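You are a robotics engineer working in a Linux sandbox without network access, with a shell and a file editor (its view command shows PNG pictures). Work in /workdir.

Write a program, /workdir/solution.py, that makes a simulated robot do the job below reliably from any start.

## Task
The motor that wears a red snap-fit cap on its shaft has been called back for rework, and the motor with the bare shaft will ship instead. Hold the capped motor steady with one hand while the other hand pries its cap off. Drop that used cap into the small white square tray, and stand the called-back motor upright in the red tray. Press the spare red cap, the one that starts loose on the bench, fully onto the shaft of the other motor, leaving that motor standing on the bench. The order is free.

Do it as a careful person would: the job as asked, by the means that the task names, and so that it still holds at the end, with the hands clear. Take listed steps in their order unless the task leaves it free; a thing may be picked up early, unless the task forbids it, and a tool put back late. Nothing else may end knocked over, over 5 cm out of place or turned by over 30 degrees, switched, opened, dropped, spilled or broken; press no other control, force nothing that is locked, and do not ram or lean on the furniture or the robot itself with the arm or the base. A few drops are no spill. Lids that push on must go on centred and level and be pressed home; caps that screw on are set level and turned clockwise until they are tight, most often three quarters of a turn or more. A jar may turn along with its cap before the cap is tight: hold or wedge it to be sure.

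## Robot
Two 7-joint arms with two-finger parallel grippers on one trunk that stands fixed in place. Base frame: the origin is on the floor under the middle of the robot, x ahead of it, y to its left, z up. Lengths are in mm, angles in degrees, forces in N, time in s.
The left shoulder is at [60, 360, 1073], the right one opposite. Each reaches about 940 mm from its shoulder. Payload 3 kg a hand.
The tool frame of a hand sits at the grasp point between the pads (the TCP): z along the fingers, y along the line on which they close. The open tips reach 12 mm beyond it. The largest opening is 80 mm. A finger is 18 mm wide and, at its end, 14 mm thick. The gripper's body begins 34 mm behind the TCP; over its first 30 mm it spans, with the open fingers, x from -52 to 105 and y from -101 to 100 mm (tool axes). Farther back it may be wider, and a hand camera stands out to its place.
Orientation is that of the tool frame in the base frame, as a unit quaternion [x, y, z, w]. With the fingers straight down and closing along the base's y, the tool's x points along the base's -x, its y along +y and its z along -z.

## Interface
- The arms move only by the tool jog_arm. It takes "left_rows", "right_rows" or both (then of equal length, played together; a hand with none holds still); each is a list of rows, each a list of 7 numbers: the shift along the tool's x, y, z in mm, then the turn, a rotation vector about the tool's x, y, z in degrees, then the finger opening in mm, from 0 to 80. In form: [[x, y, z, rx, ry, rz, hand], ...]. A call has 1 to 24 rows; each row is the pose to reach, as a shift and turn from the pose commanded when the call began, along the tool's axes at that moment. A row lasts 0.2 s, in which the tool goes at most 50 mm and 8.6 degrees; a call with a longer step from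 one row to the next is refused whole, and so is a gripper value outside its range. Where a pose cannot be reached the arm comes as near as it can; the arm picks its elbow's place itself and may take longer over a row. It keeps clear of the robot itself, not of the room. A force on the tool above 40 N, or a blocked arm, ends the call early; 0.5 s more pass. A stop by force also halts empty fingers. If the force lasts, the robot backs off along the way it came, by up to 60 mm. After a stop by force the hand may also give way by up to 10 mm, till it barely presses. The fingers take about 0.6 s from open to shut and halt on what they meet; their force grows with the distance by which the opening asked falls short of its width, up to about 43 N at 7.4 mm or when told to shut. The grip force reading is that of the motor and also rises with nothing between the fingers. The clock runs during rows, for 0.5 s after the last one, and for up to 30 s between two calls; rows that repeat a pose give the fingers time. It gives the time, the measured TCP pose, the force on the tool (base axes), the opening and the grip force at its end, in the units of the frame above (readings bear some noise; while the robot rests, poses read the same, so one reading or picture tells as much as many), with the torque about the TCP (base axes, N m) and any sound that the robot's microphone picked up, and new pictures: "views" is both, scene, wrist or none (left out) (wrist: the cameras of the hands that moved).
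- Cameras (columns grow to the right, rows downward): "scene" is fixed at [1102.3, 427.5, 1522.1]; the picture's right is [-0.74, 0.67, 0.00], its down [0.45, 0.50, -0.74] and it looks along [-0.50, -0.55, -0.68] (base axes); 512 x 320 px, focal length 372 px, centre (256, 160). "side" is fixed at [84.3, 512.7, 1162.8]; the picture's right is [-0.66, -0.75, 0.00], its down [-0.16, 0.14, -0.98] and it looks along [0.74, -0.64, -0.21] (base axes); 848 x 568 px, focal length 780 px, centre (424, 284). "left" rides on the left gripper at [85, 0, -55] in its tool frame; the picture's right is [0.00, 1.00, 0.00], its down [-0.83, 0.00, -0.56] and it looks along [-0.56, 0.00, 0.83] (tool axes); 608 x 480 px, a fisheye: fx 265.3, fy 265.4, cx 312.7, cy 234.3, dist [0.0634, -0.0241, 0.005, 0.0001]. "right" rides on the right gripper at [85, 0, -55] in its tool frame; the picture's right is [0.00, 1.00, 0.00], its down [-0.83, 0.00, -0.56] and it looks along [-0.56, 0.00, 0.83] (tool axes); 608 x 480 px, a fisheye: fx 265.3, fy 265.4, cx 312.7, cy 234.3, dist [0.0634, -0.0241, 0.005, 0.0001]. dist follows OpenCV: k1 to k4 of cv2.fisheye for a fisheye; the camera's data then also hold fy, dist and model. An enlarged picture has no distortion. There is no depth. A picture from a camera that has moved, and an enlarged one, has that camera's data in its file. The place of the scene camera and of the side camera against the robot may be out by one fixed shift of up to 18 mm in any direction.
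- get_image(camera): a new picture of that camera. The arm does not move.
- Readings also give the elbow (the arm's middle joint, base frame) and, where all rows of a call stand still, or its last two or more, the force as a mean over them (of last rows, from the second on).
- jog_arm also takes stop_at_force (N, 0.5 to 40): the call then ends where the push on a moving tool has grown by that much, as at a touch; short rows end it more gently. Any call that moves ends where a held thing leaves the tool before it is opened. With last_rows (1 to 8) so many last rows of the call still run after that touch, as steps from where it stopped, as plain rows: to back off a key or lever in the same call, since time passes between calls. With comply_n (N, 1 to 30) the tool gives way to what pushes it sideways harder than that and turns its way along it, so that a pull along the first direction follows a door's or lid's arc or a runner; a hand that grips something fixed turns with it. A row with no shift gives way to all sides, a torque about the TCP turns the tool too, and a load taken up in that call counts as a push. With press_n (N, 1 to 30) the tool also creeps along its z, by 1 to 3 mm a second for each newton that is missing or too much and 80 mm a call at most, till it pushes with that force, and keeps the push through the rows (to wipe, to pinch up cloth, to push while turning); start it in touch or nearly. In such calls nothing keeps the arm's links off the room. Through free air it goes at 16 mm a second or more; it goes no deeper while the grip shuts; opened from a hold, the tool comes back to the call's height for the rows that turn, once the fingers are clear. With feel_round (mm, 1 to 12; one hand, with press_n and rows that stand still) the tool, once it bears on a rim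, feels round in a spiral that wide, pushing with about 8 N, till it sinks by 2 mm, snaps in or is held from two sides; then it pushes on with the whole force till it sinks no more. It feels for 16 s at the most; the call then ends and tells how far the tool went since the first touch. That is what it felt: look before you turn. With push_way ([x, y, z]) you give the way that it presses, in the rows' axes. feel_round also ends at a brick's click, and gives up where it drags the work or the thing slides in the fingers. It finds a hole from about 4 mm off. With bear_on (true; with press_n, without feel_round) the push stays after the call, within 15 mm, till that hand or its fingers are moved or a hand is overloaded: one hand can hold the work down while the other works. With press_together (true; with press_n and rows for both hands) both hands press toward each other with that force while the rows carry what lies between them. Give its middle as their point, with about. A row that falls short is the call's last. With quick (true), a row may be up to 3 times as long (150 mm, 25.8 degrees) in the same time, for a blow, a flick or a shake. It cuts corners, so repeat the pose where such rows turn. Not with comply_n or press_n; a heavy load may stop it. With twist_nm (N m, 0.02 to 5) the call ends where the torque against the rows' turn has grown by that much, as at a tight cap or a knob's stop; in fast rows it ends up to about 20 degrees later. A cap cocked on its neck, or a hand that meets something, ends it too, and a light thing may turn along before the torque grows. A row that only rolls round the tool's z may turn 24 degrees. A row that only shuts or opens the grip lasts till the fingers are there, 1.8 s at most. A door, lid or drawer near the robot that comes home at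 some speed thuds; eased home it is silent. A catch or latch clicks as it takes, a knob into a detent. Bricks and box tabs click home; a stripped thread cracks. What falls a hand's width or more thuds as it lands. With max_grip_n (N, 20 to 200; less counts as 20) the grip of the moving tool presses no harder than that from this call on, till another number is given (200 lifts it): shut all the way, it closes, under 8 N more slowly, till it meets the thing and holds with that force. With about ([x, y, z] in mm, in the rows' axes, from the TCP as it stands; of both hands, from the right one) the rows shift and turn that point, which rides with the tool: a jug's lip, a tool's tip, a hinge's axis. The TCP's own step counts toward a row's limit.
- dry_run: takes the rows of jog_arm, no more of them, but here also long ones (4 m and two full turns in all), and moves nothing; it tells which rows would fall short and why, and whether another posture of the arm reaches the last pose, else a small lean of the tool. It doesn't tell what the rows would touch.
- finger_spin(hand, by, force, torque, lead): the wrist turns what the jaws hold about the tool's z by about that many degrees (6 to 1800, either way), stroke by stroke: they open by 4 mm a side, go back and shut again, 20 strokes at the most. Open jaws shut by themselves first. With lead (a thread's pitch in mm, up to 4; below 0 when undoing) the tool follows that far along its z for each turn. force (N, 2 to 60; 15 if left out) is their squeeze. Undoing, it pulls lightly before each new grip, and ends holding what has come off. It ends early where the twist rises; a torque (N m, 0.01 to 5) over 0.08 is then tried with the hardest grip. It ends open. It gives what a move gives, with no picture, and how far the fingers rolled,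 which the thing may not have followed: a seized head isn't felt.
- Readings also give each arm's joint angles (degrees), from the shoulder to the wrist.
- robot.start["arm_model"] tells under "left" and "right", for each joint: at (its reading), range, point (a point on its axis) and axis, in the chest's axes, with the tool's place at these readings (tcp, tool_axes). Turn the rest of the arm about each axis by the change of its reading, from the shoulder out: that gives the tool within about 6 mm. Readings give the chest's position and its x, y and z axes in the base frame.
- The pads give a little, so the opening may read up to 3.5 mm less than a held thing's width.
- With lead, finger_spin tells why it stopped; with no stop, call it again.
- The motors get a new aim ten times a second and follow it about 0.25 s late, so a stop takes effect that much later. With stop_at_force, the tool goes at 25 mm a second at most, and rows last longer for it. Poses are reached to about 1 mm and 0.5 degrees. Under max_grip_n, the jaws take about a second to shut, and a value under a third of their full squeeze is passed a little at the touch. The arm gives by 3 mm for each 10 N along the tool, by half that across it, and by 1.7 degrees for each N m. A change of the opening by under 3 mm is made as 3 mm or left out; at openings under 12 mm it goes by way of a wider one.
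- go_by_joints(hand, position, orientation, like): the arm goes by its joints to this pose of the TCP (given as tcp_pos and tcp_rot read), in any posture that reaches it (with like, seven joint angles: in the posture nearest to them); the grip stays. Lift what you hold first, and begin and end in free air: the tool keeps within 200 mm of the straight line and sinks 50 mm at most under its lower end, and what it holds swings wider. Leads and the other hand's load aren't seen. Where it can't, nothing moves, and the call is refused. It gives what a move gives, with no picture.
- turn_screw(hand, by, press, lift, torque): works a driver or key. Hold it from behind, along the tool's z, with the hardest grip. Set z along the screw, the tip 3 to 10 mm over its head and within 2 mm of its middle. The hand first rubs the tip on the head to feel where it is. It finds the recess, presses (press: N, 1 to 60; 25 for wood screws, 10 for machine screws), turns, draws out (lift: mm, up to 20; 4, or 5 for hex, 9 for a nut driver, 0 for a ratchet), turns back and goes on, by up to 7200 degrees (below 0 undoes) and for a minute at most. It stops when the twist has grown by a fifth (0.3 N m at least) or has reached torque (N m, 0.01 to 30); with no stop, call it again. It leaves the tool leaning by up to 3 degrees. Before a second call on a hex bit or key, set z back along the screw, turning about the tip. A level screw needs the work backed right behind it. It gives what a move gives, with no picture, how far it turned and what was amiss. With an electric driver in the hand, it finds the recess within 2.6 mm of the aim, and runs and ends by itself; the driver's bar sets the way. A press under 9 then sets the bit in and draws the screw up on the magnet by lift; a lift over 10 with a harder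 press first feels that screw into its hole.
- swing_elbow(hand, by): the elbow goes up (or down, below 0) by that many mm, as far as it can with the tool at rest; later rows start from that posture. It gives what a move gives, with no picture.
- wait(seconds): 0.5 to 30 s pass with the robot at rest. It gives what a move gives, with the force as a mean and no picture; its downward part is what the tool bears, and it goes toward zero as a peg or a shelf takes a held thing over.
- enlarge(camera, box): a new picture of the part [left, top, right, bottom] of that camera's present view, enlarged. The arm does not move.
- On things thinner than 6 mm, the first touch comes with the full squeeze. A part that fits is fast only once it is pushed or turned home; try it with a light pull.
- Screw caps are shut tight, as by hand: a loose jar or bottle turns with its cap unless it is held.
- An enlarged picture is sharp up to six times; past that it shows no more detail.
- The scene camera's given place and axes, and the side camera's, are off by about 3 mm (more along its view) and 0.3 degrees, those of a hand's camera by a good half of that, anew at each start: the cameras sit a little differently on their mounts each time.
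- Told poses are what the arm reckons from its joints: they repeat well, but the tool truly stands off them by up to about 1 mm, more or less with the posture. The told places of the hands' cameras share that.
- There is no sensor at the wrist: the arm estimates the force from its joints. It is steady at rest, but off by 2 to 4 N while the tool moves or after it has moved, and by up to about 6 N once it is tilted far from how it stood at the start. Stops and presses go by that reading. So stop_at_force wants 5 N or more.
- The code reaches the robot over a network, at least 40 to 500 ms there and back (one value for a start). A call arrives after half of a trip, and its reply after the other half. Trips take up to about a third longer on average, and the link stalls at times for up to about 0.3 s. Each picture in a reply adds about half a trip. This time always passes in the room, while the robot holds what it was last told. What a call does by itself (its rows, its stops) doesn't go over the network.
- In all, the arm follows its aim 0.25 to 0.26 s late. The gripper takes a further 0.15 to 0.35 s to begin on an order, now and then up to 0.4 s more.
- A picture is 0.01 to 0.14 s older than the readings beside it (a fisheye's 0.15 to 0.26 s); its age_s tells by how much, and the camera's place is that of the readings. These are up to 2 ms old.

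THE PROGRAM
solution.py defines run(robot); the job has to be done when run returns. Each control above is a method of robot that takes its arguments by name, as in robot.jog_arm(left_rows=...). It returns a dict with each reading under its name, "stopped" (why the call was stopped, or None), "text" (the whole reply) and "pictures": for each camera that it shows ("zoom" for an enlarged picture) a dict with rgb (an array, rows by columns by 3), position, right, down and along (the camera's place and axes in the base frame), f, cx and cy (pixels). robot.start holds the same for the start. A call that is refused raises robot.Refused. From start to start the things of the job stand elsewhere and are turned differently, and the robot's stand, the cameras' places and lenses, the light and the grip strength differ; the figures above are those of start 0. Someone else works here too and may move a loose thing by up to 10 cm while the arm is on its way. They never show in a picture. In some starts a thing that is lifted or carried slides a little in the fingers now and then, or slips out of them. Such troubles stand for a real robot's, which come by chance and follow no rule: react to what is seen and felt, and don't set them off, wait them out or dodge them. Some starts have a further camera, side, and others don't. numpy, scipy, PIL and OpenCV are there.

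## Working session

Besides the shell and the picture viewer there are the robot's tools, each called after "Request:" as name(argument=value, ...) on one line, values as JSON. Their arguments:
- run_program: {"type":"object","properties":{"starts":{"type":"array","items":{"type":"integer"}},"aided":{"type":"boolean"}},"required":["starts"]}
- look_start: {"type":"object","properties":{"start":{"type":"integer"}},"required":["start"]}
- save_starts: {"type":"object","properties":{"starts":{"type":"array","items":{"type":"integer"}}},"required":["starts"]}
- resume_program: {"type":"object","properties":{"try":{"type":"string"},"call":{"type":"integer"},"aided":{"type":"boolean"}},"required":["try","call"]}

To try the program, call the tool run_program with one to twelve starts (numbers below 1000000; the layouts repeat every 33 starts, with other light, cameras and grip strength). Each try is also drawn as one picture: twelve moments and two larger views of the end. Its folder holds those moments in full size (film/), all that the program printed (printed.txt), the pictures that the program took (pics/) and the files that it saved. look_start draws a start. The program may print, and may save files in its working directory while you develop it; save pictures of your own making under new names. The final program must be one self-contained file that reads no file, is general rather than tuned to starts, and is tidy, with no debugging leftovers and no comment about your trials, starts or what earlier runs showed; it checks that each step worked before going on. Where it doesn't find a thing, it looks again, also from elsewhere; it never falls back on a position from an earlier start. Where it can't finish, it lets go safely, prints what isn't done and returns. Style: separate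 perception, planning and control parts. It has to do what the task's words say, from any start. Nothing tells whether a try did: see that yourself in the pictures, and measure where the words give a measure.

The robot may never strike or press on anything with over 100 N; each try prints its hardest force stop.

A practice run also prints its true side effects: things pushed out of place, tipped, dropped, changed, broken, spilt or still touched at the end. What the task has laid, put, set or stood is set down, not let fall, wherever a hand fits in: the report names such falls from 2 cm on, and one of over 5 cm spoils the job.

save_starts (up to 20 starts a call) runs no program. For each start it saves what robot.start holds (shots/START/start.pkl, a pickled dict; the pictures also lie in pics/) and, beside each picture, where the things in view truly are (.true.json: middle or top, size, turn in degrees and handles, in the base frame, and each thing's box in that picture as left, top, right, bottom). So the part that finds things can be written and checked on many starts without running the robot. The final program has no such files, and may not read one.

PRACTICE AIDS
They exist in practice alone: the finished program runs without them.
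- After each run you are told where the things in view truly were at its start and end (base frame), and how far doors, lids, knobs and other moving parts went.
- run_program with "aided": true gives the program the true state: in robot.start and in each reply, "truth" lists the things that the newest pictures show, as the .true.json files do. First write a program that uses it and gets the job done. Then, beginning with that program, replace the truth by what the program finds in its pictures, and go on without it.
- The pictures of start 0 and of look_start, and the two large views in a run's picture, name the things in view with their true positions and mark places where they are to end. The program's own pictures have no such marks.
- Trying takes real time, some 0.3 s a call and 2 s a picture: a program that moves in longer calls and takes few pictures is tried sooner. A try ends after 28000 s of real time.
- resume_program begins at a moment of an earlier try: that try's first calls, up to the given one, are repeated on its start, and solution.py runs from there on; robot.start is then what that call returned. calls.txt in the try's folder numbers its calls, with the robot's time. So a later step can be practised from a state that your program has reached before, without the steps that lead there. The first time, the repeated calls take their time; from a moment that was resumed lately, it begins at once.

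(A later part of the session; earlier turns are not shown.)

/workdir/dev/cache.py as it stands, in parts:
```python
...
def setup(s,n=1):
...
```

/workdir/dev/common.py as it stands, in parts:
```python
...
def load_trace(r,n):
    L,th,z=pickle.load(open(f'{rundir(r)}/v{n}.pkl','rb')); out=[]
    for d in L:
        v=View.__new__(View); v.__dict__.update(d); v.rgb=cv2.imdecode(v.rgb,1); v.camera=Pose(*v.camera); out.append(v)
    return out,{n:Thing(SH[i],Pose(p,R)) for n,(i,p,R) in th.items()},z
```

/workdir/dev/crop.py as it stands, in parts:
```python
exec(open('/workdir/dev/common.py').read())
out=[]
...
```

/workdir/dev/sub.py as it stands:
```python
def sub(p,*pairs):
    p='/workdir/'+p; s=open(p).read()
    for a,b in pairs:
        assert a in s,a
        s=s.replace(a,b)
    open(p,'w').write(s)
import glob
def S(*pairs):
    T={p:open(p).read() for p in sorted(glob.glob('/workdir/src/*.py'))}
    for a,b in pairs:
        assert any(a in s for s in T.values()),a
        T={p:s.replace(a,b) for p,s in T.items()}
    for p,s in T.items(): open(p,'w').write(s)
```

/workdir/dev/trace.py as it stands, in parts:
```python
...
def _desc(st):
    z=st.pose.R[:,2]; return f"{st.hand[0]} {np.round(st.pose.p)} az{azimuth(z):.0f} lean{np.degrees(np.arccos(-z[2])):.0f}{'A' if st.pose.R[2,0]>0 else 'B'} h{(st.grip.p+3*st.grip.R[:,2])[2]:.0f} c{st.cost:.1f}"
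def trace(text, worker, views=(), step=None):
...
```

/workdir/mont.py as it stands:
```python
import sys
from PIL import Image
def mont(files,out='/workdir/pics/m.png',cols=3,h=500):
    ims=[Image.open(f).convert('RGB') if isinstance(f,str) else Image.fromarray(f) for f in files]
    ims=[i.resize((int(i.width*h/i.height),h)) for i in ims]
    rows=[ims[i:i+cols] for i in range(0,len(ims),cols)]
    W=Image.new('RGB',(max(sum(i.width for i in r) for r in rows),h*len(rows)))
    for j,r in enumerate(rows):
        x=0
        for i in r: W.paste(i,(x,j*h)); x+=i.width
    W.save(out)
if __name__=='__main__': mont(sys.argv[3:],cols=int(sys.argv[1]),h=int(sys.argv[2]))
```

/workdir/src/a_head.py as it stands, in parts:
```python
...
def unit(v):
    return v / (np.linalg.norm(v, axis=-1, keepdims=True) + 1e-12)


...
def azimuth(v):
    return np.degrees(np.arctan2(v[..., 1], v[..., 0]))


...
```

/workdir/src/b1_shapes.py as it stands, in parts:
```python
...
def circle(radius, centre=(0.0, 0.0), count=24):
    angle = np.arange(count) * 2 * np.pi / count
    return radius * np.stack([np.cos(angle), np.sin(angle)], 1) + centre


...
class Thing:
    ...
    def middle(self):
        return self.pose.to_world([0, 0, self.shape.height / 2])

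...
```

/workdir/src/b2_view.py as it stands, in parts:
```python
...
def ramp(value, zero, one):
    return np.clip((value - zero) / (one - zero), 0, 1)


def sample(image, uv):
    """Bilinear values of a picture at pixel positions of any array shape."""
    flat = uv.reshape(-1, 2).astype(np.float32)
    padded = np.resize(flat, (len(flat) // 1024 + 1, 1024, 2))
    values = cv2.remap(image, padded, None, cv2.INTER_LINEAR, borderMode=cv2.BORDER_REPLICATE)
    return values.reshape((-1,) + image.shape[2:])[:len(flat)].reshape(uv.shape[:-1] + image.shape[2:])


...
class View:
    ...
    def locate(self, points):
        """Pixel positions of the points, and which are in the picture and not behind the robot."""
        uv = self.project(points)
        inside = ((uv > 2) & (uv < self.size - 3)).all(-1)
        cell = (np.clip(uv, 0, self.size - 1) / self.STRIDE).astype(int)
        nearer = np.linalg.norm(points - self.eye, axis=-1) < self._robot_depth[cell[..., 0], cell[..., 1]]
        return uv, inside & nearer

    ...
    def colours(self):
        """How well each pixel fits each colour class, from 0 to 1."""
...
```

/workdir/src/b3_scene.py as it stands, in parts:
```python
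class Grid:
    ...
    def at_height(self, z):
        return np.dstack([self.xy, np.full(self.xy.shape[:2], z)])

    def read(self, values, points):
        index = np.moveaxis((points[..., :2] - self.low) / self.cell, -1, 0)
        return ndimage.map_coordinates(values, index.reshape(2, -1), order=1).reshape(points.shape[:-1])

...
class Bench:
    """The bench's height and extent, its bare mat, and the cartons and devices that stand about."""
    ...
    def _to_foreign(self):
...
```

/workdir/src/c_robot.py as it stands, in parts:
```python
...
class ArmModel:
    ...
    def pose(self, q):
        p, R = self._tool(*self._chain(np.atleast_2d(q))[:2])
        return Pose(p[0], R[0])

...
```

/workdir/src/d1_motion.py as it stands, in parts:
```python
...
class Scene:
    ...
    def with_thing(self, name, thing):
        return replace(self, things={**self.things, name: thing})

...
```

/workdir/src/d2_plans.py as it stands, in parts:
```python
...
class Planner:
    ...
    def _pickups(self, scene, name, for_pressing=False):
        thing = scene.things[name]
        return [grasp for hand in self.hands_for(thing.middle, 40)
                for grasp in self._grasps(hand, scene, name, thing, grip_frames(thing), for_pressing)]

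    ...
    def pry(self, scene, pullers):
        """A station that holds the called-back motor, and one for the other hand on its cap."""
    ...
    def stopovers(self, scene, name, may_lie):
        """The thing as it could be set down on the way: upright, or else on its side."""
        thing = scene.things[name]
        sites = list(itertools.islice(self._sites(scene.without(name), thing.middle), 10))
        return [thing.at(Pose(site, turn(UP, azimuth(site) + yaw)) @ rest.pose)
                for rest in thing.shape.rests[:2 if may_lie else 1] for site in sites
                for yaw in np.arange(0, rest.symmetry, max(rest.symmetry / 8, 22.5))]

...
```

```bash
cd /workdir && for d in runs/023_start*; do echo "== $d"; grep -E "DROP|SETBACK|survey|step |pressed" $d/log.txt | grep -v "on purpose" | cut -c1-170; done
```

```text
== runs/023_start163
1 t48 survey z803.0 n8 tray[894  43 825] shipping[ 731 -116  846] rework*[730  87 845] cup[ 694 -328  823] spare[ 851 -126  816]
2 t48 step spare->shipping r [ 850. -127.  823.] az20 lean15A h17 c5.1
6 t79 DROP spare at [ 835. -125.   57.] tilt 0
8 t111 survey z803.0 n6 tray[894  43 825] shipping[ 731 -116  845] rework*[730  87 846] cup[ 694 -328  823] spare[ 839 -126  816]
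9 t111 step spare->shipping r [ 838. -125.  823.] az-40 lean15A h17 c6.3
21 t163 pressed [ 0.2 -1.   1.6] [ 0.8 -0.5  2.3] snap
22 t167 step pry l [726.  97. 872.] az-67 lean67A h67 c1.3 / r [731.  84. 914.] az103 lean60A h17 c1.3
31 t236 DROP used at [ 695. -329.   74.] tilt 18
33 t276 survey z803.0 n6 tray[894  43 825] shipping*[ 732 -116  846] rework[733  88 845] cup[ 688 -363  823] used~[ 720 -385  814]
34 t276 step rework->tray l [723.  84. 873.] az23 lean45A h67 c1.1
39 t317 DROP rework at [893.  47.  37.] tilt 0
41 t349 survey z803.0 n6 shipping*[ 731 -116  845] cup[ 688 -363  823] used~[ 720 -385  814] tray[912  51 824] rework[904  58 849]
42 t349 step rework->tray l [895.  54. 876.] az23 lean53A h67 c2.7
50 t417 survey z803.0 n6 tray[912  51 824] shipping*[ 731 -116  845] rework[889  52 849] cup[ 688 -363  823] used~[ 720 -384  814]
== runs/023_start164
1 t46 survey z804.5 n8 tray[775  40 827] shipping[ 811 -208  847] rework*[832 266 846] cup[ 900 -415  824] spare[ 928 -121  818]
2 t46 step spare->shipping r [ 926. -122.  825.] az20 lean38A h17 c5.0
6 t78 DROP spare at [ 879. -157.   86.] tilt 0
8 t111 survey z804.5 n6 tray[775  39 829] shipping[ 811 -209  849] rework*[832 265 847] cup[ 900 -415  826] spare~[873  15 815]
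9 t111 step rework->None l [831. 255. 874.] az81 lean38A h67 c1.4
13 t172 DROP rework at [830. -14.  72.] tilt 0
15 t204 survey z804.5 n6 shipping[ 811 -209  848] cup[ 900 -415  826] tray[796  19 828] rework~[769 -21 832] spare~[910   2 815] used~[715  -8 862]
16 t204 step used->cup r [717.  -9. 869.] az-9 lean7B h14 c1.3
19 t237 step used->cup r [710.  -6. 869.] az-11 lean22A h14 c1.2
23 t265 DROP used at [ 800. -176.  138.] tilt 90
25 t296 survey z804.5 n6 cup[ 901 -415  825] tray[ 780 -102  828] shipping[ 803 -238  848] rework*[ 774 -162  852] spare~[952 -19 815]
26 t296 step pry l [ 772. -146.  878.] az-80 lean67A h67 c2.9 / r [ 774. -164.  920.] az80 lean53A h17 c2.1
38 t409 step rework->tray r [ 771. -151.  881.] az-80 lean30A h67 c1.3
46 t479 survey z804.5 n6 tray[ 779 -103  828] shipping[ 803 -237  848] rework[ 782 -101  852] cup[ 900 -415  825] spare~[953 -18 814] used~[ 892 -423  818]
== runs/023_start165
1 t51 survey z797.8 n8 tray[858  37 820] shipping[658  44 840] rework*[855 176 840] cup[ 832 -357  818] spare[ 886 -122  811]
2 t51 step spare->shipping r [ 885. -124.  818.] az60 lean45A h17 c3.2
6 t94 DROP spare at [ 868. -122.   23.] tilt 0
8 t133 survey z797.8 n6 tray[858  37 820] shipping[658  43 839] rework*[855 176 840] cup[ 832 -357  818] spare[ 881 -120  811]
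9 t133 step spare->shipping r [ 880. -121.  818.] az30 lean23A h17 c5.9
20 t191 pressed [ 0.8  0.5 -0.6] [-0.4 -1.   0.3] snap
21 t196 step rework->None l [846. 179. 868.] az-20 lean38A h67 c2.5
25 t257 DROP rework at [778. 121.  70.] tilt 0
27 t340 survey z797.8 n9 shipping*[658  44 839] cup[ 832 -357  817] tray[879 -31 820] rework*~[774 139 828]
28 t340 step rework->None l [777. 165. 838.] az-96 lean22B h67 c1.1
38 t428 step pry l [744.  81. 866.] az-107 lean75A h67 c2.0 / r [741.  68. 908.] az103 lean60A h17 c1.8
46 t483 DROP used at [708. -11.  62.] tilt 0
48 t531 survey z797.8 n6 tray[878 -31 820] shipping*[658  44 840] rework[742  72 840] cup[ 832 -357  817] used[709  -5 811]
49 t531 step used->cup r [710.  -6. 822.] az120 lean23B h21 c5.9
57 t586 step rework->tray l [745.  81. 867.] az-107 lean45A h67 c1.2
66 t704 survey z797.8 n6 tray[879 -31 820] shipping*[658  44 840] rework[868 -11 844] cup[ 832 -357  817] used[ 832 -360  813]
== runs/023_start166
1 t46 survey z804.9 n8 tray[902 -25 826] shipping[ 691 -155  847] rework*[878 166 847] cup[ 814 -355  825] spare[ 882 -185  818]
2 t46 step spare->shipping r [ 882. -187.  825.] az70 lean38A h17 c2.8
6 t84 DROP spare at [ 871. -182.   23.] tilt 0
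8 t119 survey z804.9 n6 tray[902 -25 827] shipping[ 692 -155  848] rework*[878 165 847] cup[ 814 -355  825] spare[ 876 -184  818]
9 t119 step spare->shipping r [ 875. -184.  826.] az20 lean23A h17 c5.0
20 t170 pressed [1.  0.2 0.4] [ 0.6  0.8 -2.3] snap
22 t209 survey z804.9 n6 tray[902 -25 827] shipping*[ 692 -155  847] rework*[879 166 847] cup[ 814 -355  825]
== runs/023_start167
1 t58 survey z800.2 n8 tray[863 157 821] shipping[663  37 842] rework*[675 181 843] cup[ 731 -182  819] spare[822 -38 812]
2 t58 step spare->shipping r [821. -39. 820.] az20 lean38A h17 c2.3
6 t101 DROP spare at [793. -24.  50.] tilt 0
8 t138 survey z800.2 n6 tray[862 157 820] shipping[662  37 842] rework*[675 181 841] cup[ 731 -182  819] spare[800 -28 812]
9 t138 step spare->shipping r [800. -29. 819.] az100 lean38A h17 c2.8
20 t205 pressed [-0.8 -0.7  0.4] [ 2.1  0.6 -0.3] snap
21 t209 step pry l [670. 191. 867.] az-63 lean67A h67 c1.2 / r [675. 179. 909.] az107 lean60A h17 c1.7
29 t282 DROP used at [700.  13. 115.] tilt 0
31 t331 survey z800.2 n6 tray[863 157 820] shipping*[662  37 842] rework[674 182 841] cup[ 731 -183  819] used[700   5 811]
32 t331 step used->cup r [702.   4. 817.] az130 lean53A h17 c6.0
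40 t390 step rework->tray l [683. 186. 869.] az-153 lean30A h67 c1.2
44 t427 DROP rework at [770. 241.  68.] tilt 0
46 t466 survey z800.2 n6 shipping*[662  37 841] cup[ 731 -182  819] tray[870 126 820] rework~[795 303 830] used~[ 723 -170  811]
47 t466 step rework->tray l [796. 329. 841.] az-93 lean23B h67 c1.2
49 t492 SETBACK Setback lost sight of the called-back motor
50 t527 survey z800.2 n6 tray[870 126 820] shipping*[662  37 842] cup[ 731 -183  819] rework~[795 303 830] used~[ 722 -170  810]
51 t527 step rework->tray l [796. 330. 841.] az-93 lean38A h67 c1.7
54 t553 step rework->tray l [795. 320. 841.] az-93 lean37A h67 c1.5
63 t637 survey z800.2 n6 tray[870 126 820] shipping*[662  37 842] rework[846 120 846] cup[ 731 -182  819] used~[ 722 -170  811]
== runs/023_start168
1 t45 survey z788.7 n8 tray[884  11 811] rework*[691  82 831] shipping[577   5 830] cup[ 630 -324  809] spare[ 801 -157  802]
2 t45 step spare->shipping r [ 801. -159.  810.] az90 lean37A h17 c1.8
7 t89 DROP spare at [617. -24. 106.] tilt 0
9 t122 survey z788.7 n6 tray[884  11 812] rework*[691  82 831] cup[ 630 -324  810] shipping[617  41 832] spare[625 -31 802]
10 t122 step spare->shipping l [624. -33. 809.] az60 lean37A h17 c1.6
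21 t182 pressed [-0.2 -0.2  0.3] [ 2.1 -2.9  2.9] snap
22 t186 step shipping->None l [607.  38. 860.] az29 lean38A h67 c1.0
27 t237 DROP shipping at [597. -74.  34.] tilt 0
29 t260 survey z788.7 n6 tray[884  11 812] rework*[692  81 832] cup[ 631 -324  810] shipping*[599 -72 832]
30 t260 step pry l [688.  91. 858.] az-66 lean67A h67 c1.5 / r [693.  79. 900.] az114 lean60A h17 c1.3
38 t329 DROP used at [ 644. -206.   60.] tilt 0
40 t370 survey z788.7 n6 tray[883  11 812] rework[690  82 832] shipping*[599 -72 832] cup[ 630 -324  810] used[ 650 -202  803]
41 t370 step used->cup r [ 650. -202.  811.] az-90 lean7A h17 c1.2
48 t418 step rework->tray l [682.  78. 859.] az24 lean38A h67 c1.1
52 t445 DROP rework at [763.  54.  67.] tilt 0
54 t474 survey z788.7 n6 tray[885   9 812] shipping*[599 -72 832] cup[ 630 -324  810] used[ 633 -323  806] rework~[713  52 820]
55 t474 step rework->tray l [687.  57. 831.] az-10 lean22B h67 c1.7
66 t570 survey z788.7 n6 tray[886   9 812] rework[887   6 835] shipping*[599 -72 832] cup[ 630 -324  810] used[ 632 -323  806]
```

```bash
cd /workdir && ls runs/023_start168 | grep -v pkl; grep -l "step shipping->None" runs/*/log.txt; for f in $(grep -l "step shipping->None" runs/*/log.txt); do echo $f; grep -E "survey|step sh|moved sh|pressed" $f | sed -E 's/(tray|cup|rework|spare|used)[*~]*\[[^]]*\] ?//g' | cut -c1-110; done
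```

```text
calls.txt
film
film.png
log.txt
pics
printed.txt
solution.py
runs/011_start106/log.txt
runs/013_start126/log.txt
runs/019_start139/log.txt
runs/022_start159/log.txt
runs/023_start168/log.txt
runs/011_start106/log.txt
1 t50 survey z802.5 n8 shipping[776  19 845] 
12 t178 step shipping->None l [767.  17. 873.] az9 lean30A h67 c1.1
14 t213 step shipping->None l [767.  17. 873.] az9 lean30A h67 c1.1
21 t333 survey z802.5 n6 shipping[671  49 845] 
runs/013_start126/log.txt
1 t53 survey z789.1 n8 shipping[705   0 832] 
12 t246 survey z789.1 n6 shipping[705   0 832] 
27 t408 survey z789.1 n6 shipping[705   0 832] 
35 t485 step shipping->None l [697.  -6. 859.] az34 lean30A h67 c0.9
41 t584 survey z789.1 n6 shipping[715 -32 832]
47 t661 survey z789.1 n6 shipping[719 -35 832] 
54 t759 survey z789.1 n6 shipping[724 -37 832] 
runs/019_start139/log.txt
1 t54 survey z803.6 n8 shipping[776  18 846] 
26 t234 step shipping->None l [767.  16. 873.] az9 lean30A h67 c1.1
44 t332 pressed [1.7 0.3 0.5] [-1.8 -1.7 -1.1] snap
46 t368 survey z803.6 n6 shipping*[671  49 845] 
runs/022_start159/log.txt
1 t46 survey z789.4 n8 shipping[705   0 831] 
22 t192 step shipping->None l [698.  -5. 859.] az33 lean30A h67 c0.9
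40 t275 pressed [-0.  -0.1  2.4] [-0.5  0.8  3.8] snap
42 t307 survey z789.4 n6 shipping*[718 -71 832] 
runs/023_start168/log.txt
1 t45 survey z788.7 n8 shipping[577   5 830] 
9 t122 survey z788.7 n6 shipping[617  41 832] 
21 t182 pressed [-0.2 -0.2  0.3] [ 2.1 -2.9  2.9] snap
22 t186 step shipping->None l [607.  38. 860.] az29 lean38A h67 c1.0
29 t260 survey z788.7 n6 shipping*[599 -72 832]
40 t370 survey z788.7 n6 shipping*[599 -72 832] 
54 t474 survey z788.7 n6 shipping*[599 -72 832] 
66 t570 survey z788.7 n6 shipping*[599 -72 832] 
```

View /workdir/runs/023_start168/film.png

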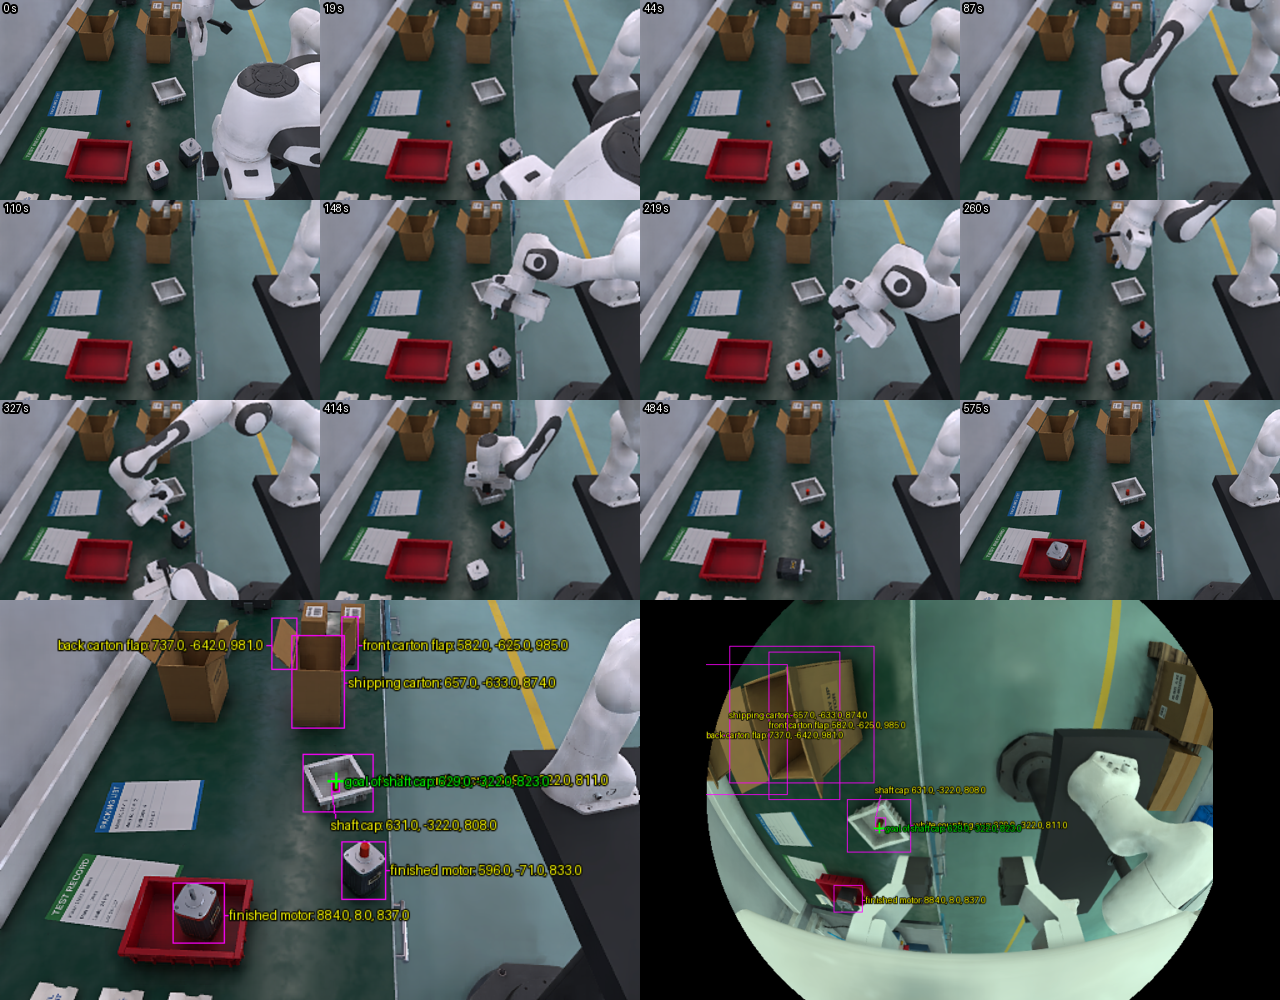

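```bash
cd /workdir && grep "step " runs/018_start133/log.txt | cut -c1-150; cat dev/t15.py; cat dev/cache.py; ls shots | tr '\n' ' '
```

```text
2 t53 step spare->shipping r [ 883. -187.  825.] az70 lean37A h17 c2.7
14 t126 step rework->None l [870. 163. 874.] az22 lean45A h67 c1.2
22 t182 step pry l [728. 131. 873.] az-80 lean68A h67 c1.2 / r [730. 117. 914.] az90 lean68A h17 c1.1
34 t277 step rework->tray r [722. 120. 876.] az10 lean30A h67 c1.0
exec(open('/workdir/dev/cache.py').read())
exec(open('/workdir/dev/trace.py').read())
class W: pass
GOT=[]
def best(pl,*a):
    for d in cheapest_first(itertools.islice(pl.deliveries(*a),5)): GOT.append(d.path); return d.station,d.path
def play(s,pl,sc,steps=8,until=None):
    w=W(); w.planner=pl; w.scene=sc; w.pressed_home=True; w.set_in_tray=True; line=f'start {s}:'
    for k in range(steps):
        th=w.scene.things; t=time.time()
        if until and all(n[0]!=until for _,n,_ in open_points(w)): return True,line
        ch=[(name, plan) for _, (name, *hosts), plan in open_points(w) if name in th and all(h in th and th[h].upright for h in hosts)]
        st=pl.next_step(w.scene,ch)
        if st is None: break
        other=None
        if isinstance(st,Pry):
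            w.scene=w.scene.with_thing('rework',Thing(BARE_MOTOR,th['rework'].pose)); g=st.pull; name,goal,shape,start,q='used',IN_CUP,CAP,g.pose.shifted(LIFT*UP),g.joints; line+='\n  pry '+_desc(st.hold)+' /'; other=st.hold.sweep[0]
        else: g=st.grasp; name,goal,shape,start,q=st.name,st.goal,th[st.name].shape,g.pose,g.joints; line+='\n  '+name
        sc=w.scene.without(name); P=pl.placings(g.hand,sc,shape,g.grip,goal); d=best(pl,replace(sc,other_arm=other),shape,P,q,start)
        if d is None and other is not None: line+=' VIA FAR'; d=best(pl,sc,shape,P,g.far_joints,g.far)
        if d is None: line+=' NO DELIVERY'; break
        park=pl.models[OTHER[g.hand]].balls(PARKED,80)[0]; gap=min(ball_gap(np.vstack(x.sweep),park) for x in (g,d[0]))
        line+=f' {_desc(g)} o{g.opening:.0f} -> {goal.host} {_desc(d[0])} tilt{np.degrees(np.arccos(min((d[0].pose@g.grip.inverse()).R[2,2],1))):.0f} z{d[0].pose.p[2]-sc.bench.z:.0f} roll{np.mean([(p.R@g.grip.R.T)[2,2]<0.99 and np.linalg.norm((p.p-d[0].pose.p)[:2])>30 for p in d[1]]):.2f} top{max(p.p[2] for p in d[1])-sc.bench.z:.0f} {time.time()-t:.0f}s'+(f' PARKGAP {gap:.0f}' if gap<60 else '')
        w.scene=sc.with_thing('shipping',Thing(CAPPED_MOTOR,th['shipping'].pose)) if goal is ON_SHAFT else sc.with_thing(name,Thing(shape,d[0].pose@g.grip.inverse()))
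    ok=not list(open_points(w))
    return ok,line+('' if ok else f'\n  UNDONE {time.time()-t:.0f}s')
if __name__=='__main__':
  for s in sys.argv[1:]: print(play(s,*setup(*map(int,s.split('_'))))[1],flush=True)
exec(open('/workdir/dev/t11.py').read().split("if __name__")[0])
SH=[BARE_MOTOR,CAPPED_MOTOR,RED_TRAY,WHITE_TRAY,CAP]
_setup=setup
def setup(s,n=1):
    f=f'/tmp/scene{s}.pkl' if n==1 else f'/tmp/scene{s}_{n}.pkl'
    if not os.path.exists(f):
        if s<33: pl,sc=_setup(s)
        else:
            V,th,z=load_trace(s,n); sc=Scene(Bench(V,z),th)
        sc.bench._to_foreign
        pickle.dump(({k:v for k,v in sc.bench.__dict__.items() if k not in('views','grid')},{n:(SH.index(t.shape),t.pose.p,t.pose.R) for n,t in sc.things.items()}),open(f,'wb'))
    d,th=pickle.load(open(f,'rb')); b=Bench.__new__(Bench); b.__dict__.update(d); b.grid=Grid(*ROOM,b.CELL)
    st=pickle.load(open(f'/workdir/shots/{s if s<33 else 0}/start.pkl','rb'))
    return Planner({h:ArmModel(st,h) for h in HANDS}),Scene(b,{n:Thing(SH[i],Pose(p,R)) for n,(i,p,R) in th.items()})
0 1 10 11 12 13 14 15 16 17 18 19 2 20 21 22 23 24 25 26 27 28 29 3 30 31 32 33 34 35 38 4 41 5 50 6 7 8 83 9 
```

Request:
save_starts(starts=[166])

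```text
shots/166: start.pkl, pics/000_scene.true.json, pics/000_right.true.json, pics/000_left.true.json, pics/000_side.true.json
```

```bash
cd /workdir && cat > dev/t32.py <<'E'
exec(open('/workdir/dev/cache.py').read())
exec(open('/workdir/dev/trace.py').read())
out=[]
for a in ((133,1),(166,1),(166,22)):
    pl,sc=setup(*a); th=sc.things; print(a,th['rework'].middle,azimuth(th['rework'].pose.R[:,0]))
    G=pl._pickups(sc,'rework'); print(len(G),[_desc(g) for g in G[:3]])
    so=pl.stopovers(sc,'rework',False)
    print([ (m.middle[:2].round().tolist(), bool(pl.pry(sc.with_thing('rework',m),['right']))) for m in so[::4]])
    b=sc.bench; im=np.dstack([(b._to_foreign[...,8]<1)*255,b.bare*120,(b.to_edge>0)*100]).astype(np.uint8)
    for t in th.values(): cv2.circle(im,tuple(((t.middle[:2]-b.grid.low)/10)[::-1].astype(int).tolist()),2,(255,255,255),-1)
    out.append(cv2.resize(im[::-1,::-1],None,fx=3,fy=3,interpolation=0))
mont(out,cols=1,h=300)
E
OMP_NUM_THREADS=1 python dev/t32.py
```

```text
(133, 1) [879.1 166.8 846.7] 21.907779325592426
67 ['l [870. 163. 874.] az22 lean38A h67 c1.2', 'l [870. 163. 874.] az22 lean45A h67 c1.2', 'l [869. 163. 874.] az22 lean53A h67 c1.3']
[([730.0, 120.0], True), ([720.0, 50.0], True), ([670.0, 50.0], True), ([700.0, 0.0], True), ([760.0, 160.0], True), ([680.0, 100.0], True), ([710.0, 170.0], True), ([710.0, -50.0], True), ([760.0, 80.0], True), ([660.0, -30.0], True)]
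(166, 1) [878.2 165.7 847.2] 21.946392915087905
92 ['l [869. 162. 875.] az22 lean38A h67 c1.2', 'l [869. 162. 874.] az22 lean45A h67 c1.2', 'l [869. 162. 874.] az22 lean53A h67 c1.3']
[([750.0, 120.0], True), ([730.0, 70.0], True), ([770.0, 170.0], True), ([710.0, 20.0], True), ([780.0, 80.0], True), ([800.0, 130.0], True), ([700.0, -40.0], True), ([760.0, 30.0], True), ([740.0, -80.0], True), ([770.0, -120.0], False)]
(166, 22) [878.6 166.  846.7] 21.716045788145113
88 ['l [869. 162. 874.] az22 lean38A h67 c1.2', 'l [875. 176. 873.] az-68 lean60A h67 c1.2', 'l [869. 162. 874.] az22 lean45A h67 c1.2']
[([790.0, -140.0], False), ([780.0, -200.0], False), ([830.0, -170.0], False), ([830.0, -220.0], False), ([880.0, -200.0], False), ([930.0, -190.0], False), ([900.0, -250.0], False), ([960.0, -150.0], False), ([950.0, -240.0], False), ([920.0, -300.0], False)]
```

View /workdir/pics/m.png

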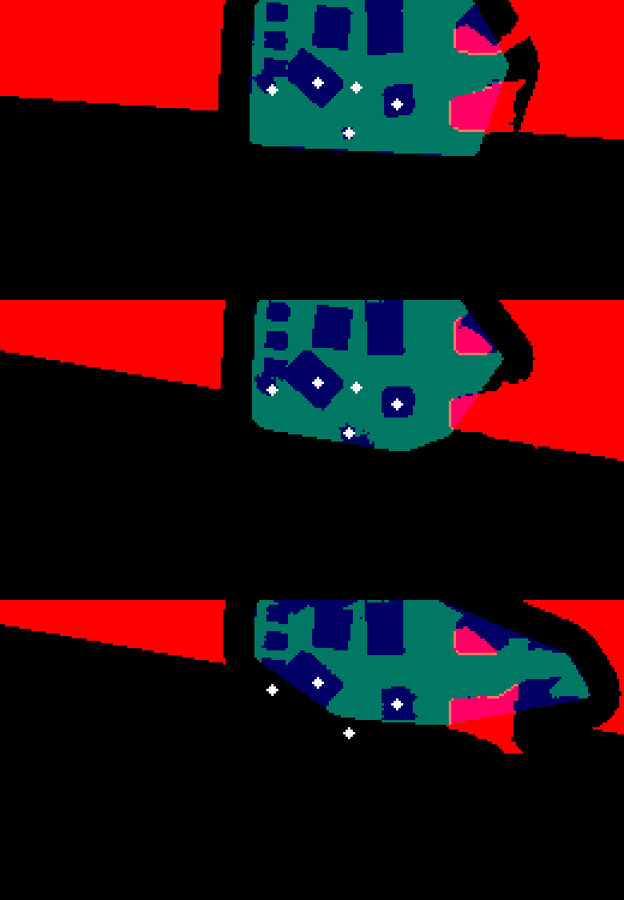

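```bash
cd /workdir && cat > dev/t33.py <<'E'
exec(open('/workdir/dev/common.py').read())
V,th,z=load_trace(166,22)
out=[v.rgb for v in V]+[np.repeat((v.colours['green']*255).astype(np.uint8)[...,None],3,2) for v in V]
mont(out[:3]+out[6:9]+out[3:6]+out[9:],cols=3,h=300)
for P in ([700,50,z],[700,-300,z],[950,-200,z]):
  for v in V:
    uv,ok=v.locate(np.array([P]))
    if ok[0]:
        c=sample(cv2.blur(v.rgb,(7,7)),uv)[0].astype(float); l=np.log((c+6)/(v._white+6)); print(P,c,v._white,l[1]-l[0],l[1]-l[2],sample(v.colours['green'],uv))
E
OMP_NUM_THREADS=1 python dev/t33.py
```

```text
[700, 50, np.float64(804.886774091441)] [38. 70. 60.] [152. 170. 164.] 0.438654744356885 0.10639304027201557 [1.]
[700, 50, np.float64(804.886774091441)] [ 70. 102. 104.] [159. 177. 180.] 0.24785720789704824 -0.0020886177964162256 [0.]
[700, 50, np.float64(804.886774091441)] [54. 86. 85.] [166. 184. 186.] 0.3279144194799065 0.021400370399485724 [0.]
[700, 50, np.float64(804.886774091441)] [49. 80. 81.] [153. 171. 175.] 0.3397685806674392 0.010786476290920666 [0.]
[700, 50, np.float64(804.886774091441)] [47. 75. 76.] [142. 158. 162.] 0.32150308706023356 0.011827458987246242 [0.]
[700, 50, np.float64(804.886774091441)] [51. 85. 85.] [162. 182. 187.] 0.3553302552556096 0.026248226074936376 [0.86]
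[700, -300, np.float64(804.886774091441)] [39. 73. 63.] [152. 170. 164.] 0.45489640068551673 0.10065578988187207 [1.]
[700, -300, np.float64(804.886774091441)] [49. 79. 80.] [159. 177. 180.] 0.3317773923170053 0.004564481108589091 [0.]
[700, -300, np.float64(804.886774091441)] [46. 78. 76.] [166. 184. 186.] 0.38004348491485307 0.03456885144635591 [0.43]
[700, -300, np.float64(804.886774091441)] [43. 71. 70.] [153. 171. 175.] 0.3447395933894597 0.03541938025934932 [0.4]
[700, -300, np.float64(804.886774091441)] [39. 66. 66.] [142. 158. 162.] 0.3673494751856522 0.024097551579060572 [0.02]
[700, -300, np.float64(804.886774091441)] [55. 86. 86.] [162. 182. 187.] 0.29843672944903865 0.026248226074936376 [0.39]
[950, -200, np.float64(804.886774091441)] [37. 68. 56.] [152. 170. 164.] 0.43497601549942233 0.14224515017118822 [1.]
[950, -200, np.float64(804.886774091441)] [43. 74. 70.] [159. 177. 180.] 0.38666565762241445 0.06755381525933069 [1.]
[950, -200, np.float64(804.886774091441)] [38. 70. 67.] [166. 184. 186.] 0.44701411102103694 0.05074519900523544 [1.]
[950, -200, np.float64(804.886774091441)] [37. 68. 64.] [153. 171. 175.] 0.43561944715700973 0.07791714984680731 [1.]
[950, -200, np.float64(804.886774091441)] [32. 60. 58.] [142. 158. 162.] 0.4494144282399565 0.05486921024581437 [1.]
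[950, -200, np.float64(804.886774091441)] [40. 72. 68.] [162. 182. 187.] 0.4155894467738064 0.07889195956035833 [1.]
```

View /workdir/pics/m.png

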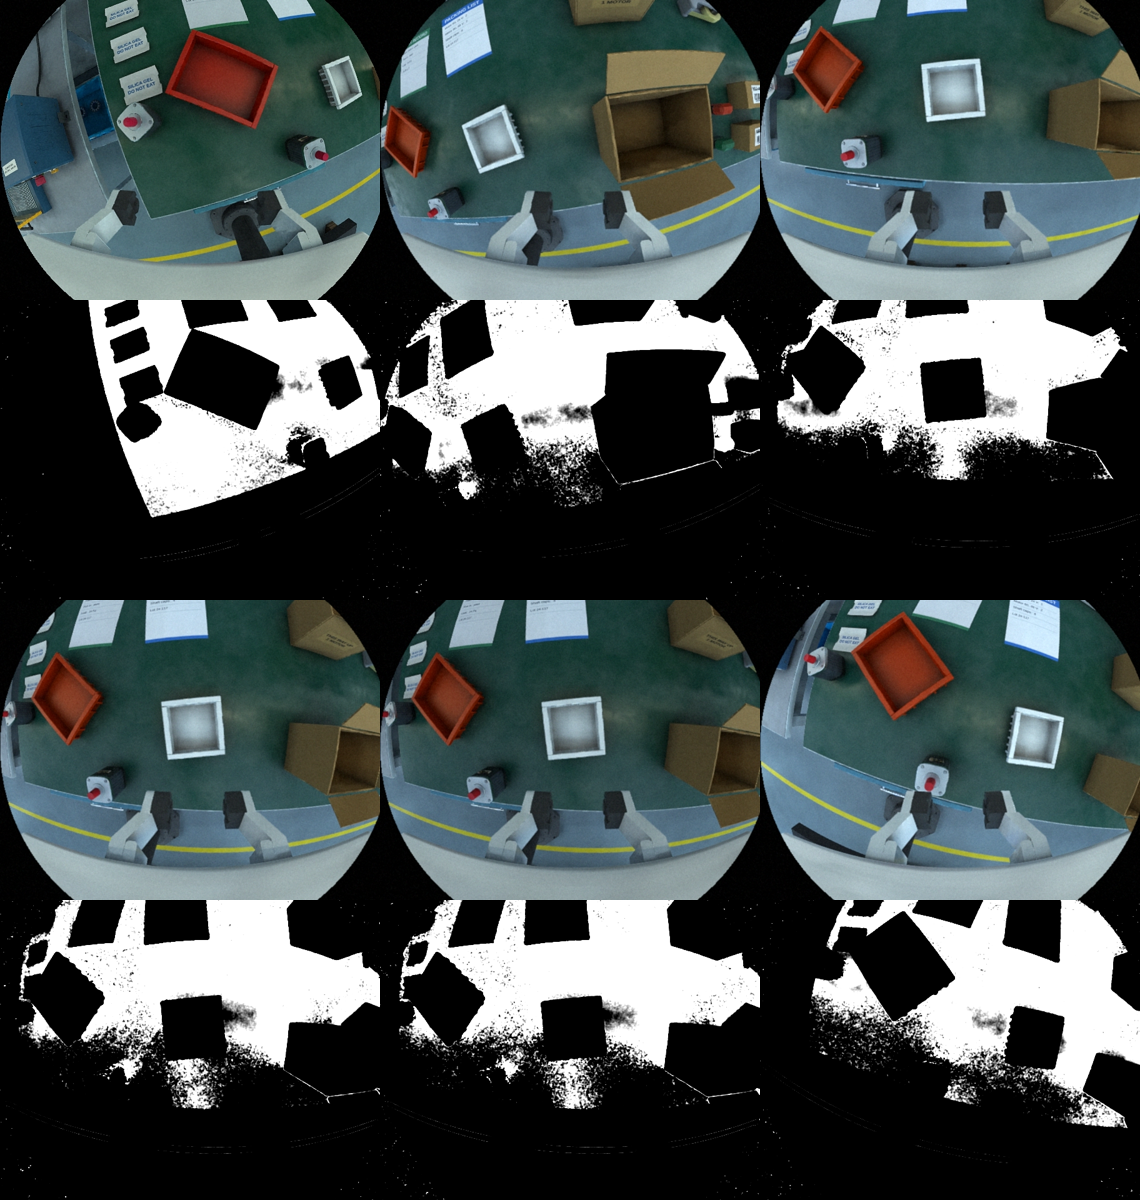

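```bash
cd /workdir && cat > dev/t34.py <<'E'
exec(open('/workdir/dev/common.py').read())
R={}
runs=[os.path.basename(d) for d in sorted(glob.glob('/workdir/runs/0[12]*_start*')) if os.path.exists(d+'/v1.pkl') and int(os.path.basename(d)[:3])>=11]
data={}
for r in runs:
    try: V,th,z=load_trace(r,1)
    except Exception as e: continue
    if len(V)<5: continue
    b=Bench(V,z); s=int(r.split('start')[1]); P=b.grid.at_height(z)
    c=np.mean([t.middle for t in th.values()],0); d=unit(c*[1,1,0])
    out=[]
    for v in V:
        uv,ok=v.locate(P)
        l=np.log((sample(cv2.GaussianBlur(np.float32(v.rgb),(0,0),1.5),uv)+6)/(v._white+6))
        out.append((l.astype(np.float16),ok))
    data[s]=(out,b.to_edge,b.bare,{k:t.middle for k,t in th.items()})
    mat=ndimage.binary_erosion(b.bare,iterations=2); fl=(b.to_edge<-80)&(b.to_edge>-200)&(np.linalg.norm(P[...,:2],axis=-1)<600)
    def st(m):
        L=np.vstack([l[ok&m] for l,ok in out]).astype(float); return np.array([L[:,1]-L[:,0],L[:,1]-L[:,2],L.max(1)]).T
    M,F=st(mat),st(fl)
    print(s,'mat',np.median(M,0),'p15',np.percentile(M,15,axis=0)[:2],'floor',np.median(F,0) if len(F) else None,flush=True)
pickle.dump(data,open('/tmp/matdata.pkl','wb'))
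E
OMP_NUM_THREADS=1 python dev/t34.py
```

```text
100 mat [ 0.46  0.18 -1.11] p15 [0.21 0.1 ] floor [ 0.15 -0.2  -0.55]
101 mat [ 0.38  0.19 -0.99] p15 [0.19 0.12] floor [ 0.14 -0.08 -0.34]
102 mat [ 0.44  0.11 -0.97] p15 [0.22 0.07] floor [ 0.15 -0.21 -0.3 ]
103 mat [ 0.52  0.18 -1.1 ] p15 [0.32 0.13] floor [ 0.08 -0.1  -0.52]
104 mat [ 0.44  0.21 -1.17] p15 [0.24 0.16] floor [ 0.12 -0.15 -0.48]
105 mat [ 0.45  0.17 -1.08] p15 [0.27 0.12] floor [ 0.22 -0.01 -0.35]
106 mat [ 0.48  0.19 -1.13] p15 [0.26 0.12] floor [ 0.16 -0.08 -0.46]
99 mat [ 0.44  0.17 -0.96] p15 [0.26 0.1 ] floor [ 0.23 -0.12 -0.38]
107 mat [ 0.37  0.14 -0.93] p15 [0.22 0.09] floor [ 0.11 -0.11 -0.42]
108 mat [ 0.48  0.27 -0.94] p15 [0.29 0.21] floor [ 0.16 -0.1  -0.47]
109 mat [ 0.48  0.24 -0.98] p15 [0.21 0.16] floor [ 0.14 -0.18 -0.38]
110 mat [ 0.34  0.15 -0.95] p15 [0.02 0.09] floor [ 0.14 -0.06 -0.32]
111 mat [ 0.38  0.18 -1.06] p15 [0.08 0.1 ] floor [ 0.09 -0.11 -0.36]
112 mat [ 0.48  0.24 -0.86] p15 [0.2  0.16] floor [ 0.13 -0.04 -0.37]
113 mat [ 0.59  0.3  -1.06] p15 [0.28 0.23] floor [ 0.15 -0.01 -0.7 ]
114 mat [ 0.43  0.19 -1.1 ] p15 [0.15 0.14] floor [ 0.23 -0.03 -0.53]
115 mat [ 0.5   0.23 -1.02] p15 [0.16 0.14] floor [ 0.09 -0.12 -0.31]
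117 mat [ 0.49  0.15 -1.11] p15 [0.34 0.11] floor [ 0.15 -0.01 -0.69]
118 mat [ 0.41  0.11 -1.04] p15 [0.16 0.07] floor [ 0.15 -0.07 -0.47]
119 mat [ 0.59  0.32 -1.03] p15 [0.4  0.25] floor [ 0.17 -0.03 -0.54]
120 mat [ 0.37  0.17 -0.95] p15 [0.24 0.12] floor [ 0.07 -0.06 -0.55]
121 mat [ 0.61  0.31 -1.01] p15 [0.34 0.25] floor [ 0.11 -0.15 -0.47]
122 mat [ 0.4   0.2  -1.26] p15 [0.2  0.13] floor [ 0.19 -0.02 -0.64]
123 mat [ 0.42  0.19 -0.87] p15 [0.16 0.12] floor [ 0.22 -0.07 -0.54]
124 mat [ 0.51  0.29 -1.17] p15 [0.24 0.2 ] floor [ 0.15 -0.11 -0.56]
125 mat [ 0.46  0.24 -0.98] p15 [0.28 0.15] floor [ 0.08 -0.14 -0.28]
126 mat [ 0.41  0.21 -0.98] p15 [0.2  0.14] floor [ 0.26 -0.05 -0.52]
127 mat [ 0.36  0.09 -1.06] p15 [0.23 0.05] floor [ 0.11 -0.1  -0.84]
128 mat [ 0.53  0.25 -1.03] p15 [0.27 0.18] floor [ 0.21 -0.05 -0.32]
129 mat [ 0.46  0.22 -0.88] p15 [0.24 0.14] floor [ 0.12 -0.22 -0.43]
130 mat [ 0.47  0.25 -0.98] p15 [0.25 0.16] floor [ 0.12 -0.21 -0.32]
131 mat [ 0.38  0.2  -0.99] p15 [0.2  0.12] floor [ 0.07 -0.08 -0.48]
17 mat [ 0.49  0.3  -0.97] p15 [0.27 0.19] floor [ 0.1  -0.09 -0.55]
132 mat [ 0.51  0.29 -1.08] p15 [0.34 0.23] floor [ 0.22 -0.05 -0.63]
133 mat [ 0.52  0.17 -1.04] p15 [0.31 0.13] floor [ 0.2  -0.09 -0.48]
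134 mat [ 0.44  0.17 -0.86] p15 [0.22 0.1 ] floor [ 0.13 -0.13 -0.18]
135 mat [ 0.47  0.26 -1.21] p15 [0.26 0.18] floor [ 0.13 -0.08 -0.56]
136 mat [ 0.58  0.25 -0.99] p15 [0.4  0.19] floor [ 0.16 -0.07 -0.52]
137 mat [ 0.36  0.19 -1.01] p15 [0.18 0.13] floor [ 0.12 -0.04 -0.49]
138 mat [ 0.51  0.21 -0.86] p15 [0.23 0.15] floor [ 0.16 -0.09 -0.45]
139 mat [ 0.53  0.22 -1.19] p15 [0.3  0.14] floor [ 0.12 -0.1  -0.52]
140 mat [ 0.4   0.23 -1.11] p15 [0.24 0.17] floor [ 0.12 -0.17 -0.47]
141 mat [ 0.43  0.14 -0.95] p15 [0.21 0.09] floor [ 0.12 -0.14 -0.53]
142 mat [ 0.45  0.21 -1.07] p15 [0.27 0.15] floor [ 0.2  -0.17 -0.28]
143 mat [ 0.36  0.1  -0.94] p15 [0.18 0.06] floor [ 0.06 -0.11 -0.28]
144 mat [ 0.47  0.24 -1.06] p15 [0.28 0.16] floor [ 0.18 -0.03 -0.47]
145 mat [ 0.39  0.21 -0.93] p15 [0.12 0.12] floor [ 0.12 -0.01 -0.37]
146 mat [ 0.39  0.17 -1.12] p15 [0.18 0.11] floor [ 0.16 -0.07 -0.54]
147 mat [ 0.57  0.27 -1.1 ] p15 [0.24 0.2 ] floor [ 0.15 -0.05 -0.52]
148 mat [ 0.39  0.12 -1.06] p15 [-0.03  0.08] floor [ 0.09 -0.1  -0.29]
150 mat [ 0.42  0.14 -1.22] p15 [0.24 0.08] floor [ 0.23 -0.06 -0.68]
151 mat [ 0.47  0.24 -1.09] p15 [0.18 0.16] floor [ 0.18 -0.05 -0.59]
152 mat [ 0.48  0.27 -1.03] p15 [0.12 0.19] floor [ 0.25 -0.02 -0.71]
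153 mat [ 0.48  0.3  -0.87] p15 [0.3  0.21] floor [ 0.06 -0.04 -0.41]
154 mat [ 0.53  0.2  -0.96] p15 [0.23 0.03] floor [ 0.21 -0.12 -0.46]
155 mat [ 0.35  0.12 -1.  ] p15 [0.2  0.07] floor [ 0.13 -0.03 -0.27]
156 mat [ 0.55  0.27 -0.98] p15 [0.27 0.17] floor [ 0.13 -0.11 -0.54]
157 mat [ 0.38  0.15 -1.27] p15 [0.2 0.1] floor [ 0.1  -0.19 -0.53]
158 mat [ 0.43  0.19 -0.91] p15 [0.26 0.12] floor [ 0.12 -0.04 -0.33]
159 mat [ 0.35  0.13 -1.14] p15 [0.19 0.08] floor [ 0.17 -0.04 -0.58]
160 mat [ 0.44  0.22 -1.05] p15 [0.28 0.14] floor [ 0.13 -0.03 -0.59]
161 mat [ 0.53  0.26 -0.9 ] p15 [0.27 0.17] floor [ 0.12 -0.15 -0.15]
162 mat [ 0.48  0.3  -1.12] p15 [0.3  0.24] floor [ 0.13 -0.08 -0.46]
163 mat [ 0.59  0.33 -1.03] p15 [0.32 0.25] floor [ 0.21 -0.08 -0.41]
164 mat [ 0.46  0.16 -1.09] p15 [0.26 0.1 ] floor [ 0.16 -0.09 -0.36]
165 mat [ 0.43  0.13 -1.04] p15 [0.27 0.08] floor [ 0.12 -0.16 -0.35]
166 mat [ 0.44  0.11 -0.93] p15 [0.26 0.06] floor [ 0.15 -0.11 -0.36]
167 mat [ 0.42  0.17 -1.06] p15 [0.19 0.11] floor [ 0.15 -0.12 -0.47]
168 mat [ 0.39  0.11 -1.03] p15 [0.2  0.06] floor [ 0.19  0.01 -0.32]
```

```bash
cd /workdir && cat > /tmp/ed.py <<'E'
exec(open('/workdir/dev/sub.py').read())
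S(('''        tint = float(np.median(np.r_[over_blue[(over_red > 0.17) & (over_blue > 0.05)], np.full(500, 0.25)]))
        green = ramp(over_red, 0.08, 0.2) * ramp(over_blue, 0.25 * tint, 0.55 * tint)
''','''        mat = usual(over_blue[(over_red > 0.17) & (over_blue > 0.03)], 0.25)
        floor = max(usual(over_blue[(over_red > 0.05) & (over_blue < mat / 2) & (light > -0.7)], 0.0), -0.16)
        green = np.maximum(ramp(over_red, 0.08, 0.2) * ramp(over_blue, 0.25 * mat, 0.55 * mat),
                           ramp(over_red, 0.2, 0.3))
        green *= ramp((over_blue - floor) / (mat - floor), 0.3, 0.55)
'''),
('''def sample(image, uv):''','''def usual(values, default):
    """The median of many pixels' values; the default if there are only a few."""
    return float(np.median(values)) if len(values) > 500 else default


def sample(image, uv):'''))
E
python /tmp/ed.py; cat > dev/t35.py <<'E'
exec(open('/workdir/dev/common.py').read())
runs=[(os.path.basename(d),1) for d in sorted(glob.glob('/workdir/runs/0[12]*_start*')) if os.path.exists(d+'/v1.pkl') and int(os.path.basename(d)[:3])>=11 and not d.endswith('start17')]+[('023_start166',22),('023_start168',66)]
out=[]
for r,n in runs:
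    V,th,z=load_trace(r,n); b=Bench(V,z); s=int(r.split('start')[1]); P=b.grid.at_height(z)
    tot,w=0,1e-6
    for v in V:
        uv,ok=v.locate(P); k=(ok*unit(v.eye-P)[...,2]**8)[...,None]; tot=tot+k*sample(v.rgb,uv); w=w+k
    im=np.ascontiguousarray((tot/w*1.3).clip(0,255).astype(np.uint8)); im[(b.to_edge>0)&(b.to_edge<12)]=(255,0,255)
    im=np.ascontiguousarray(im[::-1,::-1][:115,15:-15]); cv2.putText(im,f'{s}',(2,110),0,.4,(255,255,0)); out.append(im)
mont(out,cols=7,h=115)
E
OMP_NUM_THREADS=1 python dev/t35.py
```

```text
(no output)
```

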